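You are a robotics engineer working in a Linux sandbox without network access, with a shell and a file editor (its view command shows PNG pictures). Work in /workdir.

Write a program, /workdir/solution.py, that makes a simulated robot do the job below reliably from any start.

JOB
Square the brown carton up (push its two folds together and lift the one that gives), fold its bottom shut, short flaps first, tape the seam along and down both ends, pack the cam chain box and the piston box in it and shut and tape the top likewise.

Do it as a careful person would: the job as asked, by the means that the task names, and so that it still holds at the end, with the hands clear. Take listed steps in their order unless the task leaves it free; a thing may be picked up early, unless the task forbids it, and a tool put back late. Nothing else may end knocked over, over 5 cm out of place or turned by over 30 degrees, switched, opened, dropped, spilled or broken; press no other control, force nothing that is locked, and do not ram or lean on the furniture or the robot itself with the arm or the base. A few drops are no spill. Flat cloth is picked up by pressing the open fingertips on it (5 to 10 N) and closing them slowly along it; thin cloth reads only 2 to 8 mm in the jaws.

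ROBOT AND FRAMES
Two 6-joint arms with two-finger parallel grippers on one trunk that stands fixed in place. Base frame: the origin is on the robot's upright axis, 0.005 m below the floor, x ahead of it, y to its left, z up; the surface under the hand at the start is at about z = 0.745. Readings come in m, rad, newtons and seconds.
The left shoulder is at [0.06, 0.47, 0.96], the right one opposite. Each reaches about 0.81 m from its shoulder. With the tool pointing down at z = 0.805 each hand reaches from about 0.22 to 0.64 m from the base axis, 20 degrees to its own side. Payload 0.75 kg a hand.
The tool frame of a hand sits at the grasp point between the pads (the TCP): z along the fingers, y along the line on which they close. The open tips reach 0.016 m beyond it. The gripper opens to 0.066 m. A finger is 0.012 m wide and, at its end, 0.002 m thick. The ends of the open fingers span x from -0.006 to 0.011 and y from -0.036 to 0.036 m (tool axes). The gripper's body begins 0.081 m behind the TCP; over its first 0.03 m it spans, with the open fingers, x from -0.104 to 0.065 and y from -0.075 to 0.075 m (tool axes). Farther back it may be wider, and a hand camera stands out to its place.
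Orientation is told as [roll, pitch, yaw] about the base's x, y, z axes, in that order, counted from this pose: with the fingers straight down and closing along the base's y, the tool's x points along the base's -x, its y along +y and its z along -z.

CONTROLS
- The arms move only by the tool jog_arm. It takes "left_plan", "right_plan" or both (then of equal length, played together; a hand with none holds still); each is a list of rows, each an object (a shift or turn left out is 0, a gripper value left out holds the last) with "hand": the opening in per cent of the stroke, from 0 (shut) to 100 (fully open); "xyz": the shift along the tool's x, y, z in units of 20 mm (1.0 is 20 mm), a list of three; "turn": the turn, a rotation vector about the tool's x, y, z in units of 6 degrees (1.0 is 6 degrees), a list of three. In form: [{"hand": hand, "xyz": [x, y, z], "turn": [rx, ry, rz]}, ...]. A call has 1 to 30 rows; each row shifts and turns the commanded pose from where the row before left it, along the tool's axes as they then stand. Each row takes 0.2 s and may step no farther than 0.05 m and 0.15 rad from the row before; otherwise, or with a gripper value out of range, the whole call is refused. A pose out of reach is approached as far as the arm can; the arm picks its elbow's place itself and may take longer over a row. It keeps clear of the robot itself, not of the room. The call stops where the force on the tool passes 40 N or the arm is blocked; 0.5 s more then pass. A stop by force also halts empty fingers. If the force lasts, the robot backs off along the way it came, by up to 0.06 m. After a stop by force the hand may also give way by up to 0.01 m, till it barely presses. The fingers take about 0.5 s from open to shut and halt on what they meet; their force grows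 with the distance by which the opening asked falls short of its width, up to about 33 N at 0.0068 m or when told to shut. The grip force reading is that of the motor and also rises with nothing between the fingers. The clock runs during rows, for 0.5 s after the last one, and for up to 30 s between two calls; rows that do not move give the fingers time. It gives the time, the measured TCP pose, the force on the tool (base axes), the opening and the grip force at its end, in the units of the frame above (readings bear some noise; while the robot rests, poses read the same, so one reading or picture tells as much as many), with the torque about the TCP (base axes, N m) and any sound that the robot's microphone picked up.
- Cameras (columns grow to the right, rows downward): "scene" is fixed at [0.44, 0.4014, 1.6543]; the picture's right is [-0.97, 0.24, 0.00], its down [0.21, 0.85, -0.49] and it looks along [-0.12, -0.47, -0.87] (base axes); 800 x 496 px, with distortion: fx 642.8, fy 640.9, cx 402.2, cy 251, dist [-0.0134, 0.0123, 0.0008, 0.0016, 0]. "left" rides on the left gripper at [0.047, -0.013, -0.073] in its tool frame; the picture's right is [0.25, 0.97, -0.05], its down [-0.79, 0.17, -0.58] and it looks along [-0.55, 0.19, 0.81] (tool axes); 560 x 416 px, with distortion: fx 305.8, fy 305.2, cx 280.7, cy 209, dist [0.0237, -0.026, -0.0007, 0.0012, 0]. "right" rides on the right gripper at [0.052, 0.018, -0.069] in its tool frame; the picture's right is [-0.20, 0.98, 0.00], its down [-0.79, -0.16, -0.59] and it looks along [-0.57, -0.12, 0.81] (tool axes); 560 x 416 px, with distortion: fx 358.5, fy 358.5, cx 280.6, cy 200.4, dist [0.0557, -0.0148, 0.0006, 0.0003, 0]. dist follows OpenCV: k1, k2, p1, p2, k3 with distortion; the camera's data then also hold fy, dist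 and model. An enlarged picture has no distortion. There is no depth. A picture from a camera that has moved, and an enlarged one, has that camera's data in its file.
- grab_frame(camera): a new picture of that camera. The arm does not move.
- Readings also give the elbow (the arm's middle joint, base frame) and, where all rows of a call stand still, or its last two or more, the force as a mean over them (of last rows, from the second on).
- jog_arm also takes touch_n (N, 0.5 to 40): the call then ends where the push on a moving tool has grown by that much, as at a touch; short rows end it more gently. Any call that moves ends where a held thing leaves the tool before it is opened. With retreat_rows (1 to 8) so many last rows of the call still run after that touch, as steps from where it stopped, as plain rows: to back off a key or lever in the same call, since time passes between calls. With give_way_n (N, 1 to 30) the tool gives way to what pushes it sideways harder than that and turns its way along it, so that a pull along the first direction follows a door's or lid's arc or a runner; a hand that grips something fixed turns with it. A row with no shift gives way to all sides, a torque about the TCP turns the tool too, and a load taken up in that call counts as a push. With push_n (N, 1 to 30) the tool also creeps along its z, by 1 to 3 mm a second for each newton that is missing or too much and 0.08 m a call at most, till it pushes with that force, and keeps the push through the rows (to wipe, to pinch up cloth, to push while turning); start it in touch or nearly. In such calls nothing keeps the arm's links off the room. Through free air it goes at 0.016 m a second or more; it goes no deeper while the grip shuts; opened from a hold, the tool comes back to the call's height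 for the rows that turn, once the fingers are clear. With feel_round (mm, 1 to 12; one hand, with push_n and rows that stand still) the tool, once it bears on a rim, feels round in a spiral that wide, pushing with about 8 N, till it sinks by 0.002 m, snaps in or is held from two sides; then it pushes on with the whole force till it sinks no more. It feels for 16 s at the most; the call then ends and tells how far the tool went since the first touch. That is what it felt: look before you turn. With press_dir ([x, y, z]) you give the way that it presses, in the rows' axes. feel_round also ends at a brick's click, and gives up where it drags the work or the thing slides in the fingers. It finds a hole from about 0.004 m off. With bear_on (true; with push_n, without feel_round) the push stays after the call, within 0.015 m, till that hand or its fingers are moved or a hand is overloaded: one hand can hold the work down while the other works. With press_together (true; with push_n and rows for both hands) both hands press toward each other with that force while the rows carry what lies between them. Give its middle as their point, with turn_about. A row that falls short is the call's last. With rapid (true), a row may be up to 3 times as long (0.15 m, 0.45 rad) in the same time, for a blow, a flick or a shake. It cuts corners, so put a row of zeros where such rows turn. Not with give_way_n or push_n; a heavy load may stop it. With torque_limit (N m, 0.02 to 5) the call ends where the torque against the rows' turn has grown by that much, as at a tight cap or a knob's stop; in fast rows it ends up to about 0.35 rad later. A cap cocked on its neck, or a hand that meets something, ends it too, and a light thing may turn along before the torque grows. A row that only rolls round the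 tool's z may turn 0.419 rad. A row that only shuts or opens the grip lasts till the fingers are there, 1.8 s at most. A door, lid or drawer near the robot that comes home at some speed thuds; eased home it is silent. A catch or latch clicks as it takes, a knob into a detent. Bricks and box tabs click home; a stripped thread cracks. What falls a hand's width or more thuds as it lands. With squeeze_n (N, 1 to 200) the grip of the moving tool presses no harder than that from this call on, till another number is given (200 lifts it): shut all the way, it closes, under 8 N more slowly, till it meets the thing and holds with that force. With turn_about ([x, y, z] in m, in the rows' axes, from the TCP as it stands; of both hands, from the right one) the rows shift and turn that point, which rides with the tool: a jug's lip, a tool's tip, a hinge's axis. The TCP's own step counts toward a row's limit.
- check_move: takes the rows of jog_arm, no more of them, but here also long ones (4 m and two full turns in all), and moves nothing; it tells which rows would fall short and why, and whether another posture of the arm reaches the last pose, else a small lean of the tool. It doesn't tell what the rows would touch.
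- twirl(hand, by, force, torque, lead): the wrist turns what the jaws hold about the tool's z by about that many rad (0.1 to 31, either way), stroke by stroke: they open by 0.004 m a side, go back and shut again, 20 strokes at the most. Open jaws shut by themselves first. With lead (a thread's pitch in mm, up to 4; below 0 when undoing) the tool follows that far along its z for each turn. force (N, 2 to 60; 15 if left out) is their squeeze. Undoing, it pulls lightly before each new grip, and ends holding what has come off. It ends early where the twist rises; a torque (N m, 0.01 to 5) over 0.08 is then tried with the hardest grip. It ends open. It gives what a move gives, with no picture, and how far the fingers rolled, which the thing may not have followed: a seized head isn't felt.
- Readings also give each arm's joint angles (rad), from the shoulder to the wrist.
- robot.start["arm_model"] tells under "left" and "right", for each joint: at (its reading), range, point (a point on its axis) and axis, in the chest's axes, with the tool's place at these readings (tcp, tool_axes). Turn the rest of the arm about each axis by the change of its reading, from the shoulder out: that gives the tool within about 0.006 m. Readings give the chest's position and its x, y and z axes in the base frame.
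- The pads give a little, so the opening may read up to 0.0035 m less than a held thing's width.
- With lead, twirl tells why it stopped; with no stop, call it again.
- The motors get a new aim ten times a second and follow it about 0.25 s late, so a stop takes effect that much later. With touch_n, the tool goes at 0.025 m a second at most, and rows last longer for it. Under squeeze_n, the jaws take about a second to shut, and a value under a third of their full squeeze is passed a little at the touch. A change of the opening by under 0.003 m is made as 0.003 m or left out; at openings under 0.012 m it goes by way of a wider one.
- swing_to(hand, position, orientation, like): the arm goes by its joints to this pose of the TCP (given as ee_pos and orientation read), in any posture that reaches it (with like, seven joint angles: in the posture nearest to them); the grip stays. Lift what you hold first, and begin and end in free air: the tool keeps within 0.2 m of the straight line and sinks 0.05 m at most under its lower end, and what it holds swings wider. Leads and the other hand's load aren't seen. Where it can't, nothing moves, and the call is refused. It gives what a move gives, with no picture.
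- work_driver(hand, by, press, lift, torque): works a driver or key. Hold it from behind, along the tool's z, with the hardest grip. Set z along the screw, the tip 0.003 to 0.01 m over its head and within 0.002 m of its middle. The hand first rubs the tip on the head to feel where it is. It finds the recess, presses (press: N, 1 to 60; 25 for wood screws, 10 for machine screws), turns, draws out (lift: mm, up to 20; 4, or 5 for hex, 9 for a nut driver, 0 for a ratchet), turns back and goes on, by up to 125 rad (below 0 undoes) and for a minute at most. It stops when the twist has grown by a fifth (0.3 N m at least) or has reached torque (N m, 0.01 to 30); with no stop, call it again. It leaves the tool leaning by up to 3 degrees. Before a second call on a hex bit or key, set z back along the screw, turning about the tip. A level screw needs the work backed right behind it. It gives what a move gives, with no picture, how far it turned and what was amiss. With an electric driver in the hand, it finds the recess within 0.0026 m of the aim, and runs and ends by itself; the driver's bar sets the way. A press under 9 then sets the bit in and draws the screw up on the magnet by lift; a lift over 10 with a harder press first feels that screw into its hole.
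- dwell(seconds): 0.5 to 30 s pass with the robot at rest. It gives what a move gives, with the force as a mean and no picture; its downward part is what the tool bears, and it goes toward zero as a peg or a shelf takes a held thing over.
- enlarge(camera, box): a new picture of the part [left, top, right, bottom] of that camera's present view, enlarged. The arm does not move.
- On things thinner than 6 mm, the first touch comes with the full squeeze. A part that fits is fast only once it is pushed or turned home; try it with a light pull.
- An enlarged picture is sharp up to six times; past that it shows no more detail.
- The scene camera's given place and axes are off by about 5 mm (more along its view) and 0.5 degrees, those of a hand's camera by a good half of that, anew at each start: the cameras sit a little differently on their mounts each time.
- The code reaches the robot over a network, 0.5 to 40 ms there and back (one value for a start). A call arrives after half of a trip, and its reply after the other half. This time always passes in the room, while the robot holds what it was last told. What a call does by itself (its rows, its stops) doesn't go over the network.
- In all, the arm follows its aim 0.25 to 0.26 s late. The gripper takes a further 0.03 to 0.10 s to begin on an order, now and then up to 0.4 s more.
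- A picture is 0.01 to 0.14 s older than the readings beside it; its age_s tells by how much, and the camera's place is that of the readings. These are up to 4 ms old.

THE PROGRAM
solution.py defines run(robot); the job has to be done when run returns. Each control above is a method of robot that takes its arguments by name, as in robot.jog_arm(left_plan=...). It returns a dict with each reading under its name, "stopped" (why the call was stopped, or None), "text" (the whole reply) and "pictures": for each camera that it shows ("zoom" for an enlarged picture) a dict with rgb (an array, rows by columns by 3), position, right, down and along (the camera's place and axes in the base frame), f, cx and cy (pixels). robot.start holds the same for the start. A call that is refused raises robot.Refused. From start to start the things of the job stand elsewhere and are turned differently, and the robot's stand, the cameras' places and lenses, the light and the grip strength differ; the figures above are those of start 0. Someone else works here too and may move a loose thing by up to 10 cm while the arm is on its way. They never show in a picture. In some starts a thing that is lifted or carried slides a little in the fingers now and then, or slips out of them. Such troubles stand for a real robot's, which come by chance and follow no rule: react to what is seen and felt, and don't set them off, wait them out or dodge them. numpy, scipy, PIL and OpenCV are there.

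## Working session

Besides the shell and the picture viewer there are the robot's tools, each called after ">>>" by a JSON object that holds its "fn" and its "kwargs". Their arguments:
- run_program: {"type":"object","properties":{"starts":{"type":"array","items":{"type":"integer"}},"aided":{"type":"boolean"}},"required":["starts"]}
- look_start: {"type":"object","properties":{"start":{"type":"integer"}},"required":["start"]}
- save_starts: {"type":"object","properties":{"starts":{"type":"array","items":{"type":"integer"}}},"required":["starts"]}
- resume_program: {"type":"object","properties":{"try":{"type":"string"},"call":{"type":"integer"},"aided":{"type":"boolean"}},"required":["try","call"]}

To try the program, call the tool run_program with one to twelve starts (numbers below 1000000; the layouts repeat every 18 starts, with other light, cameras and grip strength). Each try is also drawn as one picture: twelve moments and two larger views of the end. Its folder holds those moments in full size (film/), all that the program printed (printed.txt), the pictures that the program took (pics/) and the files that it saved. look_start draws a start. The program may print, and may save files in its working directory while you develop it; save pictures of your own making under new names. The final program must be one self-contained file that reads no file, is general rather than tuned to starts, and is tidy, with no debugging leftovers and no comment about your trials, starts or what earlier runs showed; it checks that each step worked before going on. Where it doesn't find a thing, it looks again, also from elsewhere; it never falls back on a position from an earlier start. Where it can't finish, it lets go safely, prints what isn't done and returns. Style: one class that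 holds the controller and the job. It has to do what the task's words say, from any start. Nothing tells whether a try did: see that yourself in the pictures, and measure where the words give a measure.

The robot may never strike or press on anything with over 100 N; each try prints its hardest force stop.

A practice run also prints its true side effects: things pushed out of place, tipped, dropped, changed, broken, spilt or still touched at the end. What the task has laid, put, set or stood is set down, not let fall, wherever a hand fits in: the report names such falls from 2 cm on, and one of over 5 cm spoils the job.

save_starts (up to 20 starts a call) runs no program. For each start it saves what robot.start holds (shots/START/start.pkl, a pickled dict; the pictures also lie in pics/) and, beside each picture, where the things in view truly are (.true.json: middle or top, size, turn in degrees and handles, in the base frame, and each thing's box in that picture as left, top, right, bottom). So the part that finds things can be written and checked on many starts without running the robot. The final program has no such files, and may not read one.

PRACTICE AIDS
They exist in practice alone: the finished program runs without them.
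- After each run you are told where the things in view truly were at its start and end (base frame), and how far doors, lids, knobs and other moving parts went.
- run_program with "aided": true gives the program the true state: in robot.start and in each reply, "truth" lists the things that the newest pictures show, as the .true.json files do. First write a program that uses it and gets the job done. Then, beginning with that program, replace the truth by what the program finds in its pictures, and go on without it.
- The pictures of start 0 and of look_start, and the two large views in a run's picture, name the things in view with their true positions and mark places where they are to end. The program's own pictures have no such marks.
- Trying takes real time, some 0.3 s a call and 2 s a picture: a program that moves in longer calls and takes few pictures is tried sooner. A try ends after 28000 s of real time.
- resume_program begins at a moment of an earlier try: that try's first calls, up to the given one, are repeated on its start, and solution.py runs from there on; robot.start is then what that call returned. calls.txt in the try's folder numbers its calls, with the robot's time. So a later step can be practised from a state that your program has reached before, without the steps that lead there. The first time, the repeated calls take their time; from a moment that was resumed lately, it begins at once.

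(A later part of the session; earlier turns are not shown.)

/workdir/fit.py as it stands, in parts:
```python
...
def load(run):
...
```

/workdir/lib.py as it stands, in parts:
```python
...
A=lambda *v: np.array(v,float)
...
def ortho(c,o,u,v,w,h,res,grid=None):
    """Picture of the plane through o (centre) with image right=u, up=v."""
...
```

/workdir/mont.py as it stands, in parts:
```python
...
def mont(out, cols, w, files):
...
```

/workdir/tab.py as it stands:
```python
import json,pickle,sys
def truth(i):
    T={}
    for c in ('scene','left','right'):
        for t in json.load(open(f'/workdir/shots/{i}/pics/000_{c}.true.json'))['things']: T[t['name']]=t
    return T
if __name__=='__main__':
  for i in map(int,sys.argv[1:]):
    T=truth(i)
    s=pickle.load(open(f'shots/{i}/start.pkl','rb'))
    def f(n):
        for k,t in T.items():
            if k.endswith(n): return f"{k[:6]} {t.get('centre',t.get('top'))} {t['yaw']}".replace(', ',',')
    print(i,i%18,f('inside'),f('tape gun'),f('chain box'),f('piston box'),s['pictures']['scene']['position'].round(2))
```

```bash
cd /workdir && cat ctl.py && cat dry.py && cat last.sh && cat solution.py
```

```text
"""Dev controller in true (calibrated) space with friction and sag feed-forward."""
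from lib import *
from idf2 import grav
import glob,os
FRIC=A(3.5,17,8.8,5,5.2,5)*1e-3; SAG=A(0,3.3,1.9,10,6.5,10)*1e-3; KJ=A(123,135,200,30,68,25)
OFF={14:{'left':A(5.8,0,-3.2,-5.1,-4.7,-14.7),'right':A(17.4,.1,-4.9,-52.5,-4.4,-25.4)},
     5:{'left':A(17.7,-5.8,-.6,-39.5,7.2,-33.8),'right':A(10.6,-4.4,-5.6,-32.6,14.3,-3.1)},
     12:{'left':A(-10,19,-4,27.3,8.8,-34.9),'right':A(16.4,15.4,-.3,-60.1,14.5,-13.2)}}
fm=lambda v,n=0:'('+' '.join(f'{x:.{n}f}' for x in v)+')'
class Stop(Exception): pass
class C2(Ctl):
    KEEP=('cmd','goal','sgn','bias','off','TT','mem','load')
    def __init__(s,robot):
        s.robot=robot; s.r=robot.start; s.n=0
        s.start=int(os.getcwd().split('start')[-1])
        if s.r['time_s']==0:
            s.off={h:OFF.get(s.start,{h:np.zeros(6)})[h]*1e-3 for h in SH}; s.TT={}; s.mem={}; s.load={h:None for h in SH}
            s.cmd={h:s.read(h) for h in SH}; s.goal={h:s.q(h) for h in SH}; s.sgn={h:np.zeros(6) for h in SH}; s.bias={h:np.zeros(6) for h in SH}
            s.took(s.r); s.scene()
            for h in SH: s.swing(h,s.goal[h])
        else:
            for d in sorted(glob.glob(f'/workdir/runs/*start{s.start}/tr2.pkl'))[::-1]:
                m=[t for t in tr2(d) if abs(s.r['time_s']-t[1]['time_s'])<.06 and ('left_ee_pos' not in s.r or max(abs(A(*s.r[h+'_ee_pos'])-t[1][h+'_ee_pos']).max() for h in SH)<.0006)]
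                if m: s.__dict__.update(m[-1][0]); s.r=m[-1][1]; print('state from',d); break
            else: raise RuntimeError('no state')
    def took(s,r):
        s.r=r
        for t in r.get('truth',[]): s.TT[t['name']]=dict(t,time=r['time_s'])
        s.save()
    def save(s): pickle.dump(({k:getattr(s,k) for k in s.KEEP},{k:v for k,v in s.r.items() if k!='pictures'}),open('tr2.pkl','ab'))
    def T(s,name):
        for n,t in s.TT.items():
            if n.endswith(name): return t
    def read(s,h): return np.array(s.r[h+'_ee_pos']),from_rpy(s.r[h+'_orientation'])
    def q(s,h):
        q=q6(h,s.r[h+'_joint angles']); p,R=s.read(h); p0,Rq=fk(h,q); J=jac(h,q)
        return q+np.linalg.solve(J.T@J+1e-3*np.eye(6),J.T@np.r_[p-p0,lg(R@Rq.T)])+s.off[h]
    def pose(s,h): return fk(h,s.q(h))
    def aim(s,h): return fk(h,s.goal[h])
    def order(s,h,q):
        """The pose to command so that the joints truly come to q."""
        s.sgn[h]=np.clip(s.sgn[h]+(q-s.goal[h])/.001,-1,1); s.goal[h]=q
        c=q-s.off[h]-SAG*grav(h,q)+FRIC*s.sgn[h]+s.bias[h]
        if s.load[h]:
            m,o=s.load[h]; f=-9.81*m*Z; c=c-jac(h,q).T@np.r_[f,np.cross(fk(h,q)[1]@o,f)]/KJ
        return c
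    def swing(s,h,q):
        c=s.order(h,q); p,R=fk(h,c); j=c*A(-1,1,1,-1,1,-1) if h=='left' else c
        r=s.robot.swing_to(hand=h,position=p.tolist(),orientation=to_rpy(R).tolist(),like=np.insert(j,2,0).tolist()); s.cmd[h]=(p,R); s.took(r)
    def ext(s,h):
        """Outside force on the tool, judged by how far the joints lag."""
        q=s.q(h); J=jac(h,q)[:3]; w=1/A(.25,.45,.55,.15,.2,.15)
        return np.linalg.lstsq(J.T*w[:,None],KJ*(q-s.goal[h])*w,rcond=None)[0]
    def show(s,h,tag=''):
        p,R=s.pose(h); c,Rc=s.aim(h)
        print(f"{tag} t={s.r['time_s']} {h[0]} p={fm(p*1e3)} e={fm((p-c)*1e3)} r={fm(lg(R@Rc.T)/D)} X={fm(s.ext(h))} F={fm(s.F(h))} o={s.r[h+'_opening']*1e3:.1f}")
    def play(s,Q,grip=None,**kw):
        """Q: per hand a list of true joint vectors, equally long."""
        n=len(next(iter(Q.values()))); rows={h:[] for h in Q}; states=[]
        for i in range(n):
            tg={h:fk(h,s.order(h,Q[h][i])) for h in Q}
            k=max(int(max(np.linalg.norm(tg[h][0]-s.cmd[h][0])/.048,np.linalg.norm(lg(s.cmd[h][1].T@tg[h][1]))/.145))+1 for h in Q)
            for j in range(k,0,-1):
                for h in Q:
                    p,R=s.cmd[h]; d=(tg[h][0]-p)/j; w=lg(R.T@tg[h][1])/j
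                    rows[h].append({'xyz':(R.T@d/.02).tolist(),'turn':(w/(6*D)).tolist()}); s.cmd[h]=(p+d,R@rv(w))
                states.append(dict(s.cmd))
        for h in grip or {}: rows[h][0]['hand']=grip[h]
        for i in range(0,len(states),30):
            s.cmd=dict(states[min(i+29,len(states)-1)])
            s.took(s.robot.jog_arm(**{h+'_plan':rows[h][i:i+30] for h in Q},**kw))
            for l in s.r['text'].split('\n'):
                if 'out of reach' in l or 'ound' in l or 'heard' in l: print('NOTE',l)
            if s.r['stopped']:
                print('STOP',s.r['stopped'].replace(' (the readings are from after the stop)',''))
                for h in SH:
                    if h in s.r['stopped'] or h in Q and OTHER[h] not in s.r['stopped']: s.cmd[h]=s.read(h); s.goal[h]=s.q(h); s.sgn[h]*=0
                s.save(); return False
        return True
    def solve(s,h,p,R,near):
        S=ik(h,p,R)
        if not S: raise Stop(f'unreachable {h} {p}')
        q=min(S,key=lambda q:abs(q-near).max())
        if abs(q-near).max()>.8: raise Stop(f'wrist flips {h} {p} {near} {q}')
        return q
    def go(s,step=.02,turn=.1,grip=None,left=None,right=None,**kw):
        W={h:(w if isinstance(w,list) else [w]) for h,w in (('left',left),('right',right)) if w is not None}
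        cur={h:s.aim(h) for h in W}; Q={h:[s.goal[h]] for h in W}
        for k in range(len(next(iter(W.values())))):
            tg={h:(np.array(W[h][k][0],float),cur[h][1] if W[h][k][1] is None else W[h][k][1]) for h in W}
            n=max(1,*[int(np.ceil(max(np.linalg.norm(tg[h][0]-cur[h][0])/step,np.linalg.norm(lg(tg[h][1]@cur[h][1].T))/turn)-1e-6)) for h in W])
            for h in W:
                w=lg(tg[h][1]@cur[h][1].T)
                for t in np.arange(1,n+1)/n: Q[h].append(s.solve(h,cur[h][0]+(tg[h][0]-cur[h][0])*t,rv(w*t)@cur[h][1],Q[h][-1]))
            cur=tg
        return s.play({h:Q[h][1:] for h in Q},grip,**kw)
    def by(s,h,d,**kw): return s.to(h,s.aim(h)[0]+np.array(d,float),**kw)
    def settle(s,*hs,tol=.001):
        for i in range(3):
            H=[h for h in hs if np.linalg.norm(s.pose(h)[0]-s.aim(h)[0])>tol]
            if not H: break
            for h in H:
                e=s.goal[h]-s.q(h); m=abs(e)>A(.001,.0012,.0015,.003,.003,.006); s.bias[h]=s.bias[h]+e*m; s.sgn[h]=np.where(m,np.sign(e),s.sgn[h])
            s.play({h:[s.goal[h]] for h in H})
    def grip(s,h,v,n=2,**kw): s.took(s.robot.jog_arm(**{h+'_plan':[{'hand':v}]+[{}]*n},**kw))
    def wait(s,t=.5): s.took(s.robot.dwell(seconds=t))
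    def mark(s,tag):
        s.wait(); print('MARK',tag,s.r['time_s'])
    def travel(s,h,p,R,O,extra=None,margin=.025,pick=None,grip=None):
        S=ik(h,np.array(p,float),R)
        if not S: raise Stop(f'unreachable {h} {p}')
        q=s.goal[h]; q1=min(S,key=pick or (lambda a:abs(a[3:]).sum()*.3+abs(a-q).sum())); o=OTHER[h]; s.bias[h]=np.zeros(6)
        H=hand_balls(s.r[h+'_opening']); Q=[]
        if extra is not None: H=np.vstack([extra,H])
        for w in plan(h,q,q1,O,H,balls(o,s.q(o),hand_balls(s.r[o+'_opening'])),margin):
            n=int(abs(w-q).max()/1.0)+1
            for t in np.arange(1,n+1)/n:
                a=Q[-1] if Q else s.goal[h]; b=q+(w-q)*t
                if a[4]*b[4]<0 or min(abs(a[4]),abs(b[4]))<.2:
                    if Q: s.play({h:Q}); Q=[]
                    try: s.swing(h,b); continue
                    except s.robot.Refused: print('refused'); s.goal[h]=a
                k=int(max(abs(b-a)[:3].sum()/.09,abs(b-a)[3:].sum()/.13))+1; Q+=[a+(b-a)*(i+1)/k for i in range(k)]
            q=w
        if Q: s.play({h:Q})
        if grip is not None: s.grip(h,grip)
    def state(s,tag='',only='wbt'):
        o=[]
        for n,t in s.TT.items():
            if 'now' in t and 'carton' in n and n.split()[3][0] in only: o.append(''.join(w[0] if w!='back' else 'k' for w in n.split()[2:4])+f"={t['now']:.1f}"+'?'*(t['time']<s.r['time_s']-.01))
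        C=s.T(' carton')
        print('  ',tag,' '.join(sorted(o,key=lambda x:x[1]+x[0])),C and (C['centre'],C['yaw'],C['tilt']))
def tr2(d):
    f=open(d if d.endswith('pkl') else glob.glob(f'/workdir/runs/{d}*')[0]+'/tr2.pkl','rb'); o=[]
    while True:
        try: o.append(pickle.load(f))
        except EOFError: return o
TIP=A(.003,0,.016)
def look(c,h,at,eye,O,up=-Z,**kw):
    cam=c.pic(h); p,Rs=c.read(h); cp=Rs.T@(cam['position']-p); al=Rs.T@cam['along']
    R=frame(at-eye,x=up)@frame(rv(Y*.15)@al,x=X).T
    c.travel(h,eye-R@cp,R,O,**kw)
def zoom(c,h,name,at,size):
    k=c.pic(h)
    if h!='scene':
        (p,R),(p1,R1)=c.read(h),c.pose(h); at=p+R@R1.T@(at-p1)
    H,W=k['rgb'].shape[:2]; u=project(k,at); w=min(size*k['f']/((at-k['position'])@k['along'])/2,W/2-1); hh=min(w*.7,H/2-1); u=np.clip(u,[w,hh],[W-w,H-hh])
    return c.pic(h,name,box=[int(u[0]-w),int(u[1]-hh),int(u[0]+w),int(u[1]+hh)])
"""python3 dry.py RUN CALL | START : kinematic dry run of solution.py (reach and path errors only)."""
import sys,os,runpy,gc,shutil,io,traceback
sys.path.insert(0,'/workdir')
import lib,ctl
from ctl import *
if len(sys.argv)>2:
    d=glob.glob(f'/workdir/runs/{sys.argv[1]}*')[0]; n=int(d.split('start')[-1])
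    t=[float(l.split()[1]) for l in open(d+'/calls.txt') if l.split()[0]==sys.argv[2]][0]
    st=[x[1] for x in tr2(d+'/tr2.pkl') if abs(x[1]['time_s']-t)<.06][-1]
else: n=int(sys.argv[1]); st=None
S=pickle.load(open(f'/workdir/shots/{n}/start.pkl','rb'))
if st is None:
    from tab import truth
    st=dict(S,truth=list(truth(n).values()))
C=[]; init=ctl.C2.__init__
def ini(s,r): C.append(s); init(s,r)
ctl.C2.__init__=ini
class Robot:
    Refused=KeyError; start=dict(st,pictures=S['pictures']); t=st['time_s']
    def __getattr__(s,name):
        def f(**kw):
            r=dict(st); s.t+=1; r['time_s']=s.t; r['stopped']=None; r['text']=''; c=C[0]; r['pictures']=dict(S['pictures'])
            for h in SH:
                q=c.goal[h]-c.off[h]; p,R=fk(h,q); r[h+'_ee_pos']=p.tolist(); r[h+'_orientation']=to_rpy(R).tolist()
                r[h+'_joint angles']=np.insert(q*A(-1,1,1,-1,1,-1) if h=='left' else q,2,0).tolist()
                M=R@from_rpy(S[h+'_orientation']).T; k=dict(S['pictures'][h]); k['position']=p+M@(A(*k['position'])-S[h+'_ee_pos'])
                for a in ('right','down','along'): k[a]=M@k[a]
                r['pictures'][h]=k
            r['pictures']['zoom']=r['pictures'].get(kw.get('camera'))
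            return r
        return f
w=f'/tmp/dry_start{n}'; shutil.rmtree(w,ignore_errors=True); os.makedirs(w); os.chdir(w); out=sys.stdout
try: runpy.run_path('/workdir/solution.py')['run'](Robot()); print('dry ok',file=out)
except Exception: print(''.join(l for l in traceback.format_exc().splitlines(True)[3:] if not l.startswith('    ')),file=out); os.system('tail -1 log.txt'); sys.exit(1)
#!/bin/bash
# last.sh [cols] [width]: log of the last run and a montage of its saved pictures
cd /workdir; d=$(ls -d runs/* | sort -V | tail -1); echo $d; cat $d/log.txt | cut -c1-${3:-260}
rm -f view/a.png; ls $d/v*.png >/dev/null 2>&1 && python3 mont.py view/a.png ${1:-3} ${2:-530} $d/v*.png; tail -1 $d/calls.txt
import sys; sys.path.insert(0,'/workdir')
from ctl import *
def run(robot):
    quiet()
    c=C2(robot); z0=c.T('box')['foot_top_z'][0]; O=lambda:world(c.TT,z0); h='right'
    def grasp():
        G=c.T('gun'); p,R=c.pose(h); g=(A(*G['centre'])-p)@R; d=g-(A(*G['handles'][0])-p)@R; x=unit(d*A(1,0,1))
        return g,np.column_stack([x,Y,np.cross(x,Y)]),np.arctan2(x[2],-x[0])/D,d[1]
    g,Rg,_,_=grasp(); ro=g+Rg@A(.141,-.05,0); c.load[h]=(.26,g+Rg@A(.02,0,0))
    def at(p,a):
        R=Ry(-a*D)@frame(-Y,x=-Z)@Rg.T; return (p-R@ro,R)
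    def rel(tag=''):
        p,R=c.pose(h); k=grasp(); print(tag,'roller',fm((p+R@ro-z0*Z)*1e3),'gun',fm(k[0]*1e3),round(k[2]),round(k[3]*1e3),'X',fm(c.ext(h)),'F',fm(c.F(h)),c.r['right_ft_torque'],c.T('left wall')['centre'],[t for t in c.r['truth'] if 'tape' in t['name'] and 'gun' not in t['name']])
    def pics():
        p,R=c.pose(h); zoom(c,'left','l',p+R@ro+.02*X,.14); zoom(c,'scene','s',A(.42,-.17,z0+.02),.3)
    def stroke(x,y,a,z,d=-.05):
        c.go(right=[at(A(x,y,z0+.06),a),at(A(x,y,z0+.03),a)]); c.to(h,*at(A(x,y+(z-.025)*.4,z0+z),a),step=.005); rel('down'); c.wait(1)
        c.to(h,*at(A(x+d,y+(z-.025)*.4,z0+z),a),step=.005); rel('rolled'); c.mark('r')
        c.to(h,*at(A(x+d,y,z0+.045),a),step=.005); rel('up'); pics()
    stroke(.485,-.17,55,.0)
    stroke(.42,-.17,10,-.015)
    c.by('left',.05*Z); look(c,'left',A(.37,.04,z0+.03),A(.37,.27,.86),O())
    stroke(.375,.039,10,.0,-.04)
    stroke(.375,.039,38,.0,-.04)
    c.mark('e')
```

```bash
cd /workdir && ls runs && ls runs/030_start14 runs/027_start14 && ls view pics start0/pics && python3 -c "
from tab import truth
import json
for k,v in truth(14).items(): print(json.dumps(v))
"
```

```text
002_start9
003_start2
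004_start5
006_start5
007_start14
008_start14
009_start14
010_start14
011_start14
012_start14
013_start14
014_start14
015_start12
015_start14
015_start5
016_start14
017_start14
018_start14
019_start14
020_start14
021_start14
022_start14
023_start14
024_start14
025_start14
026_start14
027_start14
028_start14
029_start14
030_start14
runs/027_start14:
calls.txt
film
film.png
log.txt
pics
printed.txt
solution.py
tr2.pkl
v00_r.pkl
v00_r.png
v01_r.pkl
v01_r.png
v02_l.pkl
v02_l.png
v03_l.pkl
v03_l.png
v04_l.pkl
v04_l.png
v05_l.pkl
v05_l.png
v06_r.pkl
v06_r.png

runs/030_start14:
calls.txt
film
film.png
log.txt
pics
printed.txt
solution.py
tr2.pkl
v00_l.pkl
v00_l.png
v01_s.pkl
v01_s.png
v02_l.pkl
v02_l.png
v03_s.pkl
v03_s.png
v04_l.pkl
v04_l.png
v05_s.pkl
v05_s.png
v06_l.pkl
v06_l.png
v07_s.pkl
v07_s.png
pics:

start0/pics:
000_left.json
000_left.png
000_right.json
000_right.png
000_scene.json
000_scene.png

view:
a.png
m0.png
m1.png
m2.png
{"name": "brown carton", "centre": [0.39, -0.14, 0.749], "size": [0.24, 0.101, 0.004], "yaw": -87.0, "tilt": 0, "foot_top_z": [0.747, 0.751]}
{"name": "cam chain box", "centre": [0.37, 0.198, 0.761], "size": [0.108, 0.051, 0.028], "yaw": -102.0, "tilt": 0, "foot_top_z": [0.747, 0.775]}
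{"name": "brown carton inside", "top": [0.346, -0.142, 0.836], "size": [0.228, 0.158], "yaw": -87.0}
{"name": "piston box", "centre": [0.479, 0.224, 0.773], "size": [0.074, 0.053, 0.051], "yaw": -32.0, "tilt": 0, "foot_top_z": [0.747, 0.798]}
{"name": "brown carton left wall", "centre": [0.389, -0.105, 0.756], "moves": "turns", "axis": [-1.0, -0.05, 0.0], "pivot": [0.393, -0.19, 0.757], "now": 2.0, "shut_open": [90.0, 0.0], "box": [263, -9, 490, 79]}
{"name": "brown carton left bottom flap", "centre": [0.299, -0.109, 0.756], "handles": [[0.265, -0.138, 0.757]], "moves": "turns", "axis": [0.05, -1.0, 0.03], "pivot": [0.342, -0.107, 0.756], "now": 0.0, "shut_open": [90.0, 0.0]}
{"name": "brown carton front bottom flap", "centre": [0.297, -0.145, 0.749], "handles": [[0.26, -0.107, 0.749]], "moves": "turns", "axis": [-0.05, 1.0, 0.0], "pivot": [0.34, -0.143, 0.749], "now": 0.0, "shut_open": [90.0, 0.0]}
{"name": "brown carton left top flap", "centre": [0.479, -0.101, 0.756], "handles": [[0.513, -0.099, 0.756]], "moves": "turns", "axis": [-0.05, 1.0, -0.03], "pivot": [0.435, -0.103, 0.756], "now": 0.0, "shut_open": [90.0, 0.0], "box": [286, 32, 478, 157]}
{"name": "brown carton front top flap", "centre": [0.484, -0.136, 0.749], "handles": [[0.519, -0.134, 0.749]], "moves": "turns", "axis": [0.05, -1.0, 0.0], "pivot": [0.441, -0.138, 0.749], "now": 0.0, "shut_open": [90.0, 0.0], "box": [281, 78, 304, 156]}
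{"name": "brown carton back wall", "centre": [0.398, -0.31, 0.759], "moves": "turns", "axis": [-1.0, -0.05, 0.0], "pivot": [0.404, -0.43, 0.757], "now": 178.0, "shut_open": [90.0, 0.0], "box": [-3, -9, 286, 134]}
{"name": "brown carton back bottom flap", "centre": [0.305, -0.314, 0.759], "handles": [[0.272, -0.355, 0.759]], "moves": "turns", "axis": [0.05, -1.0, 0.0], "pivot": [0.348, -0.312, 0.759], "now": 0.0, "shut_open": [90.0, 0.0], "box": [-2, -8, 83, 18]}
{"name": "brown carton back top flap", "centre": [0.492, -0.306, 0.759], "handles": [[0.527, -0.304, 0.759]], "moves": "turns", "axis": [-0.05, 1.0, 0.0], "pivot": [0.449, -0.308, 0.759], "now": 0.0, "shut_open": [90.0, 0.0], "box": [55, 84, 299, 191]}
{"name": "brown carton right wall", "centre": [0.4, -0.345, 0.752], "moves": "turns", "axis": [-1.0, -0.05, 0.0], "pivot": [0.396, -0.26, 0.751], "now": 2.0, "shut_open": [90.0, 0.0]}
{"name": "brown carton right bottom flap", "centre": [0.31, -0.349, 0.752], "handles": [[0.274, -0.324, 0.751]], "moves": "turns", "axis": [-0.05, 1.0, -0.03], "pivot": [0.353, -0.347, 0.752], "now": -0.0, "shut_open": [90.0, 0.0]}
{"name": "brown carton right top flap", "centre": [0.49, -0.341, 0.752], "handles": [[0.525, -0.339, 0.752]], "moves": "turns", "axis": [0.05, -1.0, 0.03], "pivot": [0.447, -0.343, 0.752], "now": -0.0, "shut_open": [90.0, 0.0]}
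{"name": "red tape gun", "centre": [0.438, -0.503, 0.776], "size": [0.307, 0.125, 0.058], "yaw": -14.0, "tilt": 0, "foot_top_z": [0.747, 0.805], "handles": [[0.343, -0.497, 0.776]], "box": [-4, 106, 60, 242]}
```

View /workdir/start0/pics/000_scene.png

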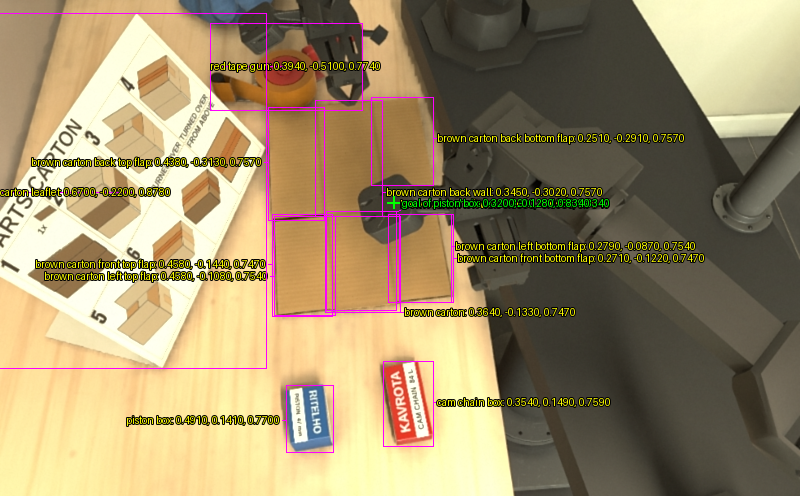

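```bash
cd /workdir && python3 mont.py view/a.png 3 530 runs/027_start14/v0[0-5]*.png && python3 mont.py view/b.png 4 400 runs/030_start14/v*.png; cat runs/030_start14/log.txt | cut -c1-250; cat mont.py; ls runs/002_start9 runs/003_start2 runs/004_start5 runs/006_start5 runs/024_start14 runs/025_start14 runs/026_start14 | grep png | tr '\n' ' '
```

```text
state from /workdir/runs/029_start14/tr2.pkl
down roller (496 -172 19) gun (-51 16 31) 35 20 X (0 1 5) F (3 4 10) [-0.31, -0.53, 0.06] [0.367, 0.039, 0.756] []
rolled roller (446 -172 18) gun (-51 17 31) 34 21 X (2 4 4) F (10 6 -8) [-0.31, -0.43, 0.07] [0.367, 0.039, 0.756] []
MARK r 145.6
up roller (435 -165 44) gun (-52 15 32) 35 17 X (4 8 -2) F (1 -1 -20) [0.4, 0.12, -0.03] [0.367, 0.039, 0.756] []
down roller (432 -160 21) gun (-55 12 32) 32 14 X (-1 2 14) F (0 3 27) [0.11, 0.48, 0.37] [0.367, 0.039, 0.757] []
rolled roller (395 -169 16) gun (-50 21 30) 34 28 X (-1 -2 13) F (12 3 13) [0.19, -0.65, 0.31] [0.367, 0.038, 0.757] []
MARK r 158.7
up roller (369 -168 44) gun (-51 15 31) 34 18 X (2 4 -2) F (2 2 -15) [0.09, -0.04, -0.35] [0.367, 0.038, 0.756] []
down roller (378 42 16) gun (-53 15 30) 33 17 X (3 6 4) F (8 11 9) [-0.18, 0.35, 0.28] [0.364, 0.041, 0.756] []
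rolled roller (344 38 16) gun (-52 14 30) 33 17 X (1 1 5) F (11 12 1) [-0.1, -0.01, 0.35] [0.364, 0.041, 0.756] []
MARK r 175.6
up roller (334 41 41) gun (-52 15 30) 33 16 X (2 6 -2) F (2 1 -13) [0.2, 0.01, -0.26] [0.364, 0.041, 0.756] []
NOTE right hand out of reach, approached as far as the arm can: row 5 (row 5: the arm can't take that pose from this posture; short by 0.006 m and 0.052 rad)
down roller (372 29 36) gun (-51 14 29) 33 17 X (-20 -58 16) F (3 10 -2) [-0.29, 0.48, -0.03] [0.364, 0.041, 0.756] []
rolled roller (334 33 45) gun (-51 14 30) 33 16 X (-19 -58 17) F (7 16 -9) [-0.25, 0.5, 0.26] [0.364, 0.041, 0.756] []
MARK r 186.8
up roller (335 41 89) gun (-52 14 30) 33 16 X (-3 -8 16) F (4 2 -8) [0.21, 0.31, 0.27] [0.364, 0.041, 0.756] []
MARK e 190.5
#!/usr/bin/env python3
"""mont.py out cols width files..."""
import sys, cv2, numpy as np, os
def mont(out, cols, w, files):
    ims=[]
    for f in files:
        im=cv2.imread(f) if isinstance(f,str) else f
        im=cv2.resize(im,(w,int(im.shape[0]*w/im.shape[1])),interpolation=cv2.INTER_AREA)
        if isinstance(f,str): cv2.putText(im,os.path.basename(f)[:-4],(4,14),0,0.45,(0,255,0),1)
        ims.append(im)
    rows=[]
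    for i in range(0,len(ims),cols):
        r=ims[i:i+cols]; h=max(x.shape[0] for x in r)
        r=[np.pad(x,((0,h-x.shape[0]),(0,0),(0,0))) for x in r]+[np.zeros((h,w,3),np.uint8)]*(cols-len(r))
        rows.append(np.hstack(r))
    cv2.imwrite(out,np.vstack(rows))
if __name__=='__main__': mont(sys.argv[1],int(sys.argv[2]),int(sys.argv[3]),sys.argv[4:])
film.png film.png v00_top.png v01_nosetop.png v02_left.png v03_right.png v04_back.png film.png film.png v00_side.png v01_face.png v02_shut.png v03_down.png film.png film.png film.png 
```

View /workdir/view/a.png

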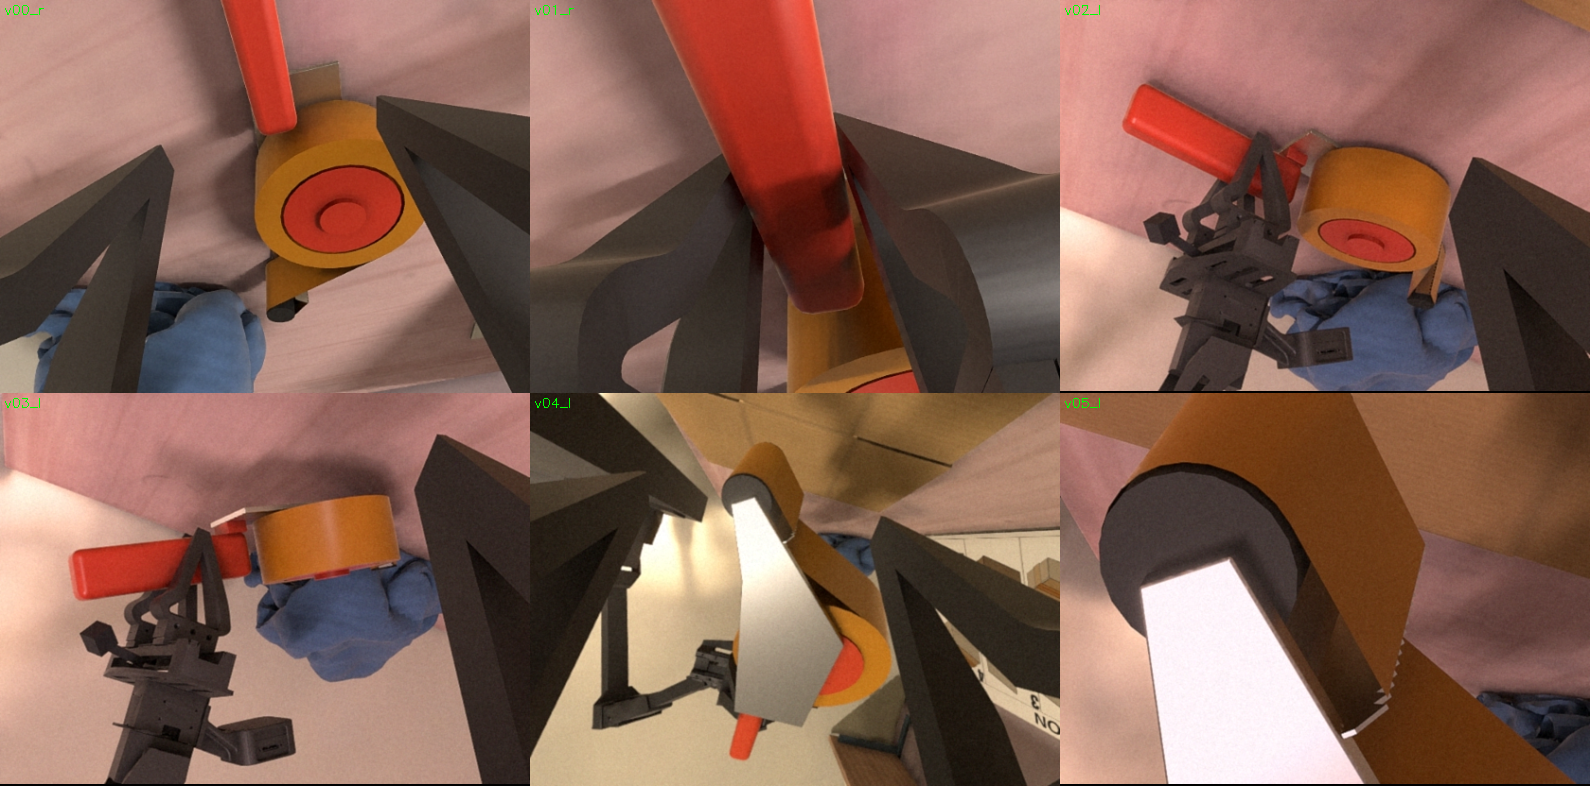

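View /workdir/view/b.png

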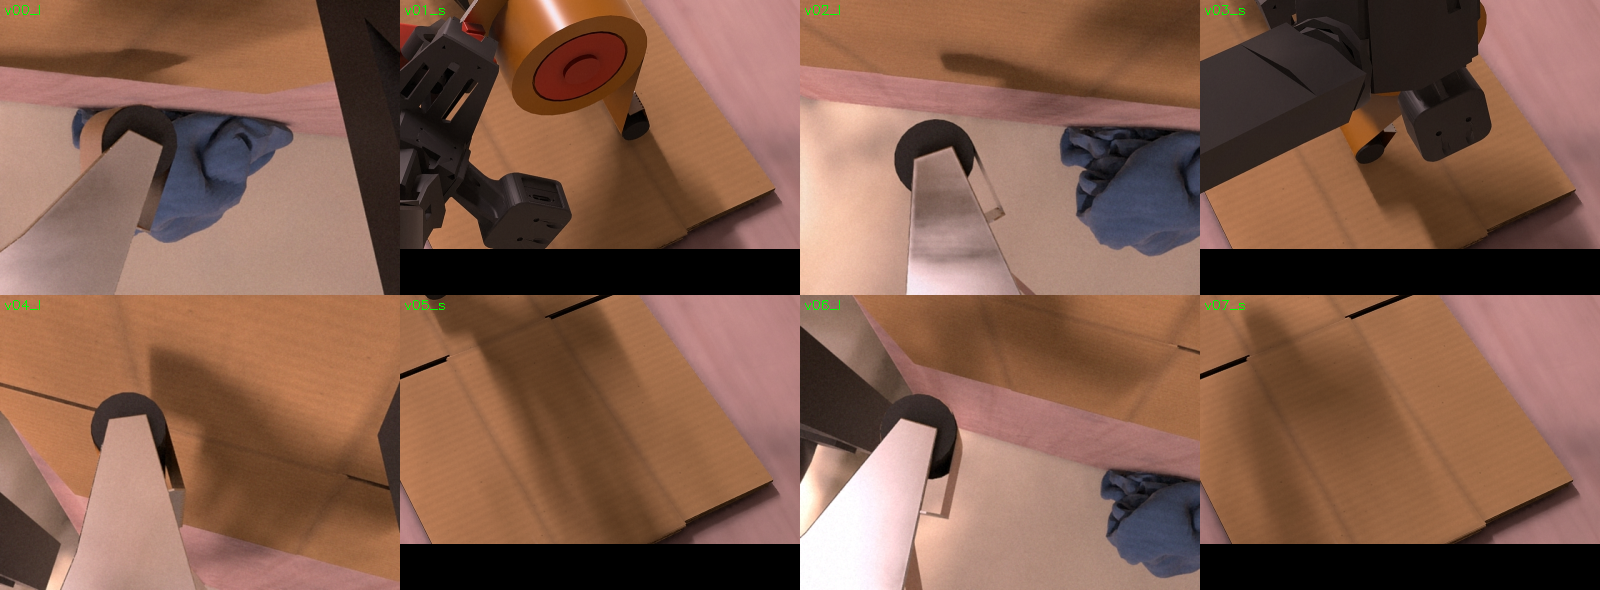

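```bash
cd /workdir && ls runs/015_start14 runs/015_start5 | head -60; python3 mont.py view/a.png 3 530 runs/003_start2/v0*.png; ls runs/002_start9 runs/002_start9/pics runs/004_start5
```

```text
runs/015_start14:
T.pkl
calls.txt
film
film.png
log.txt
pics
printed.txt
sfm.pk
solution.py
trace.pkl
v00_left.pkl
v00_left.png
v01_left.pkl
v01_left.png
v02_left.pkl
v02_left.png
v03_left.pkl
v03_left.png
v04_left.pkl
v04_left.png
v05_left.pkl
v05_left.png
v06_left.pkl
v06_left.png
v07_left.pkl
v07_left.png
v08_left.pkl
v08_left.png
v09_left.pkl
v09_left.png
v10_left.pkl
v10_left.png
v11_left.pkl
v11_left.png
v12_left.pkl
v12_left.png
v13_left.pkl
v13_left.png
v14_left.pkl
v14_left.png
v15_left.pkl
v15_left.png
v16_left.pkl
v16_left.png
v17_left.pkl
v17_left.png
v18_left.pkl
v18_left.png
v19_left.pkl
v19_left.png
v20_left.pkl
v20_left.png
v21_left.pkl
v21_left.png
v22_left.pkl
v22_left.png
v23_left.pkl
v23_left.png
v24_left.pkl
runs/002_start9:
calls.txt
film
film.png
pics
printed.txt
solution.py

runs/002_start9/pics:
000_left.json
000_left.png
000_right.json
000_right.png
000_scene.json
000_scene.png
001_zoom.json
001_zoom.png
002_zoom.json
002_zoom.png
003_zoom.json
003_zoom.png

runs/004_start5:
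calls.txt
film
film.png
log.txt
pics
printed.txt
solution.py
```

View /workdir/view/a.png

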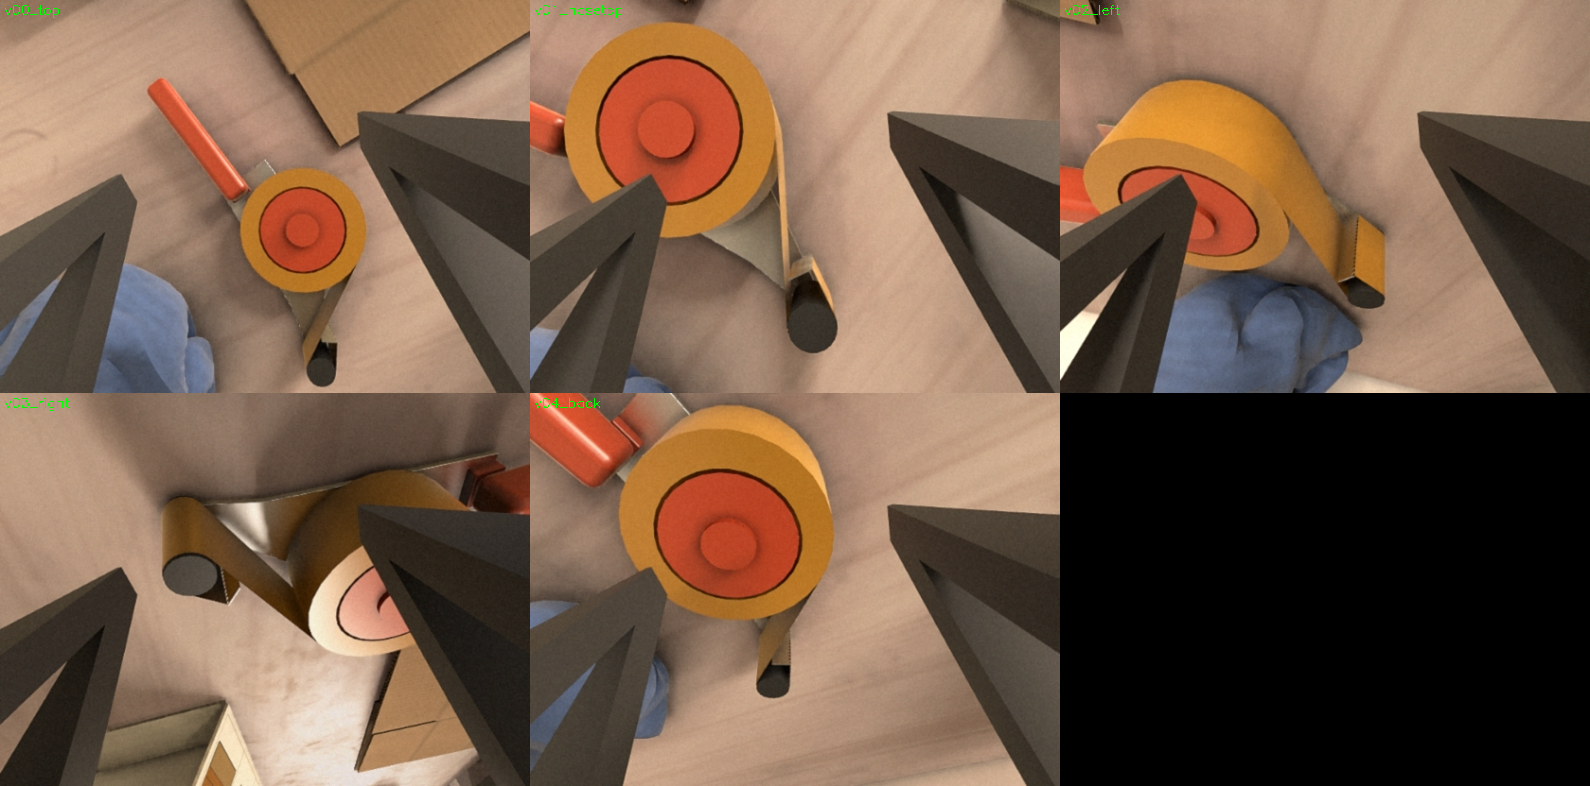

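```bash
cd /workdir && python3 mont.py view/a.png 2 800 runs/002_start9/pics/00[1-3]_zoom.png; cat runs/023_start14/solution.py; cat runs/021_start14/solution.py; cat runs/023_start14/log.txt | cut -c1-200 | tail -22
```

```text
import sys; sys.path.insert(0,'/workdir')
from ctl import *
TIP=A(.003,0,.016)
def run(robot):
    quiet()
    c=C2(robot); z0=c.T('box')['foot_top_z'][0]
    def tips(tag):
        for h in ('right',):
            p,Rr=c.pose(h); print(tag,h[0],fm((p+Rr@TIP-o)@np.c_[u,v,Z]*1e3,0),'F',fm(c.F(h)@np.c_[u,v,Z],1),end=' ')
        c.state('','w')
    C=c.T(' carton'); u=Rz(C['yaw']*D)@X; v=np.cross(Z,u); o=A(*C['centre']); o[2]=z0
    R=c.aim('right')[1]
    def B(th,d):
        b=.24*u+(.17-d)*(u*np.cos(th*D)+Z*np.sin(th*D))
        return (o-.12*u+b+.005*Z-R@TIP,None)
    for th in (95,105,115,125,135,145,155,165,145,135,125,115,105,95):
        c.go(right=B(th,.009),step=.008); c.wait(.5); tips(th)
        if c.T('left wall')['now']<80: break
    c.mark('square')
    c.by('right',.03*Z,step=.01); tips('free')
    for i in range(2): c.wait(3); c.state()
    c.mark('e')
import sys; sys.path.insert(0,'/workdir')
from ctl import *
TIP=A(.003,0,.016)
def run(robot):
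    quiet()
    c=C2(robot); z0=c.T('box')['foot_top_z'][0]
    t=45*D; sg={'left':1,'right':-1}
    def tips(tag):
        for h in SH:
            p,Rr=c.pose(h); print(tag,h[0],fm((p+Rr@TIP-o)@np.c_[u,v,Z]*1e3,0),'F',fm(c.F(h)@np.c_[u,v,Z]),end=' ')
        c.state('','w')
    c.go(**{h:(c.aim(h)[0]+.02*Z,None) for h in SH})
    zl,zr=3.5,11
    C=c.T('left wall'); v=-unit(A(*C['axis'])); u=np.cross(v,Z); o=A(*C['centre'])+.035*u; o[2]=z0
    R={h:frame(-Z*np.cos(t)+sg[h]*u*np.sin(t),x=-v) for h in SH}
    P={'left':o-.128*u+zl*Z/1e3-.003*v,'right':o+.30*u+zr*Z/1e3-.006*v}; P={h:P[h]-R[h]@TIP for h in SH}
    c.go(**{h:[(P[h]-sg[h]*u*.02+.01*Z,R[h]),(P[h]-sg[h]*u*.01,R[h]),(P[h]+sg[h]*u*.009,R[h])] for h in SH},step=.004)
    c.by('left',.004*u)
    def B(th,d):
        b=.24*u+.17*(u*np.cos(th*D)+Z*np.sin(th*D))
        return (o-.12*u+b-unit(b)*d+.005*Z-.006*v-R['right']@TIP,None)
    c.go(right=[B(2,.012),B(5,.025)],step=.004); tips(5)
    for th,d in ((10,.025),(20,.02),(30,.015),(45,.012),(60,.01),(75,.01),(90,.01)):
        c.go(right=B(th,d),step=.008); tips(th)
        if th in (45,90): c.pic('scene','s',at=o+.09*u,size=.8); c.pic('left','l');c.pic('right','r')
    c.mark('square')
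    c.by('right',.05*u+.04*Z,step=.01); tips('free')
    for i in range(3): c.wait(3); c.state()
    c.by('right',.05*u+.1*Z); c.state()
    c.pic('scene','s',at=o+.09*u,size=.8)
    c.mark('e')
state from /workdir/runs/022_start14/tr2.pkl
95 r (100 -2 175) F (6.2 -12.3 7.2)     kw=82.6 lw=97.4 rw=97.4 ([0.367, 0.001, 0.749], -87.0, 0)
105 r (72 -2 169) F (4.9 -8.8 7.2)     kw=73.1 lw=106.9 rw=106.9 ([0.367, 0.001, 0.749], -87.0, 0)
115 r (47 -1 159) F (8.0 -10.3 8.4)     kw=64.0 lw=116.0 rw=116.0 ([0.367, 0.001, 0.749], -87.0, 0)
125 r (22 -0 145) F (7.8 -11.8 6.1)     kw=54.1 lw=125.9 rw=125.9 ([0.367, 0.001, 0.749], -87.0, 0)
135 r (3 2 128) F (12.4 -10.7 8.2)     kw=45.0 lw=135.0 rw=135.0 ([0.367, 0.001, 0.749], -87.0, 0)
145 r (-17 11 129) F (13.8 -8.2 19.9)     kw=45.0 lw=135.0 rw=135.0 ([0.367, 0.001, 0.749], -87.0, 0)
155 r (-35 16 130) F (20.3 -12.8 34.0)     kw=45.0 lw=135.0 rw=135.0 ([0.367, 0.001, 0.749], -87.0, 0)
165 r (-47 22 125) F (13.5 -9.6 13.0)     kw=45.0 lw=135.0 rw=135.0 ([0.367, 0.001, 0.749], -87.0, 0)
145 r (-14 14 152) F (-12.1 12.4 -6.5)     kw=60.1 lw=119.9 rw=119.9 ([0.367, 0.001, 0.749], -87.0, 0)
135 r (5 12 173) F (-11.4 12.4 -5.5)     kw=71.8 lw=108.2 rw=108.2 ([0.367, 0.001, 0.749], -87.0, 0)
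125 r (29 11 188) F (-10.4 11.4 -5.4)     kw=87.0 lw=93.0 rw=93.0 ([0.367, 0.001, 0.749], -87.0, 0)
115 r (53 9 201) F (-10.9 12.9 -4.0)     kw=87.0 lw=93.0 rw=93.0 ([0.367, 0.001, 0.749], -87.0, 0)
105 r (80 7 208) F (-9.5 12.8 -3.7)     kw=87.0 lw=93.0 rw=93.0 ([0.367, 0.001, 0.749], -87.0, 0)
95 r (108 5 210) F (-9.1 13.5 -2.9)     kw=87.0 lw=93.0 rw=93.0 ([0.367, 0.001, 0.749], -87.0, 0)
MARK square 134.1
free r (111 7 241) F (-0.9 1.2 -9.8)     kw=87.0 lw=93.0 rw=93.0 ([0.367, 0.001, 0.749], -87.0, 0)
    fb=0.2 kb=0.0 lb=0.0 rb=0.0 ft=0.2? kt=0.0 lt=0.0? rt=0.0 kw=87.0 lw=93.0 rw=93.0 ([0.367, 0.001, 0.749], -87.0, 0)
    fb=0.2 kb=0.0 lb=0.0 rb=0.0 ft=0.2? kt=0.0 lt=0.0? rt=0.0 kw=87.0 lw=93.0 rw=93.0 ([0.367, 0.001, 0.749], -87.0, 0)
MARK e 143.3
```

View /workdir/view/a.png

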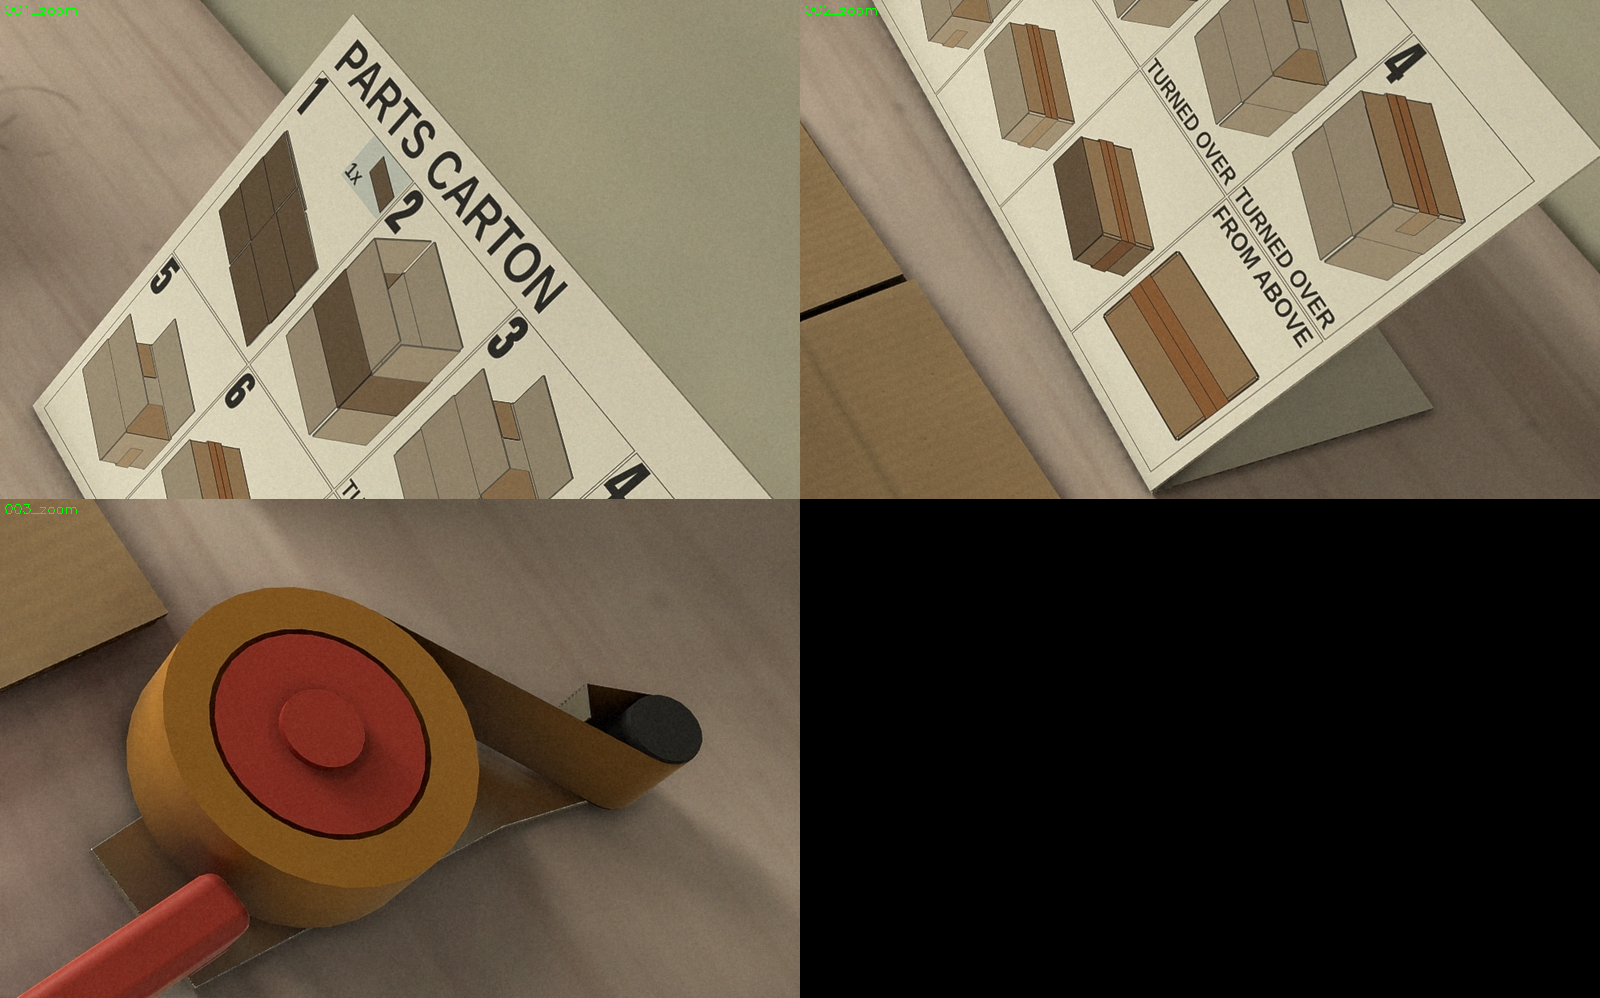

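```bash
cd /workdir && cat tab.py && python3 -c "
from tab import truth
import json
for i in range(18):
    T=truth(i)
    print(i,' | '.join(f\"{k[-7:]} {v['centre']} {v.get('size')} {v.get('yaw')} {v.get('tilt')}\" for k,v in T.items() if 'leaf' in k), '|', [(k[:12],v['centre'][:2]) for k,v in T.items() if not any(w in k for w in ('carton','box','gun'))])
"
```

```text
import json,pickle,sys
def truth(i):
    T={}
    for c in ('scene','left','right'):
        for t in json.load(open(f'/workdir/shots/{i}/pics/000_{c}.true.json'))['things']: T[t['name']]=t
    return T
if __name__=='__main__':
  for i in map(int,sys.argv[1:]):
    T=truth(i)
    s=pickle.load(open(f'shots/{i}/start.pkl','rb'))
    def f(n):
        for k,t in T.items():
            if k.endswith(n): return f"{k[:6]} {t.get('centre',t.get('top'))} {t['yaw']}".replace(', ',',')
    print(i,i%18,f('inside'),f('tape gun'),f('chain box'),f('piston box'),s['pictures']['scene']['position'].round(2))
0 leaflet [0.67, -0.22, 0.878] [0.42, 0.193, 0.265] -119.0 0 | []
1  | []
2 leaflet [0.682, -0.118, 0.873] [0.42, 0.193, 0.265] -84.0 0 | []
3  | []
4  | []
5 leaflet [0.784, -0.103, 0.873] [0.42, 0.193, 0.265] -95.0 0 | [('blue towel t', [0.617, 0.413]), ('yellow towel', [0.649, 0.409])]
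6  | []
7 leaflet [0.714, -0.404, 0.877] [0.42, 0.193, 0.265] -118.0 0 | []
8  | []
9  | []
10 leaflet [0.66, -0.109, 0.869] [0.42, 0.193, 0.265] -98.0 0 | [('blue towel t', [0.65, 0.42]), ('yellow towel', [0.677, 0.415])]
11  | [('yellow towel', [0.459, 0.583]), ('blue towel t', [0.433, 0.574])]
12 leaflet [0.777, -0.001, 0.878] [0.42, 0.193, 0.265] -102.0 0 | []
13  | []
14  | []
15  | []
16  | []
17  | []
```

```bash
cd /workdir && cat > /tmp/lay.py <<'E'
import sys; sys.path.insert(0,'/workdir')
from lib import *
from tab import truth
from mont import mont
ims=[]
for i in range(18):
    S=pickle.load(open(f'/workdir/shots/{i}/start.pkl','rb')); T=truth(i); z0=T['brown carton']['foot_top_z'][0] if 'brown carton' in T else .74
    im=ortho(S['pictures']['scene'],A(.45,-.1,z0),-Y,X,1.4,.8,.0035)
    px=lambda x,y:(int(200-(y+.1)/.0035),int(114-(x-.45)/.0035))
    cv2.rectangle(im,px(.49,.09),px(.24,-.09),(0,255,0),1); cv2.putText(im,str(i),(4,20),0,.7,(0,255,0),2)
    ims.append(im)
mont('/workdir/view/a.png',4,400,ims)
E
python3 /tmp/lay.py
```

```text
(no output)
```

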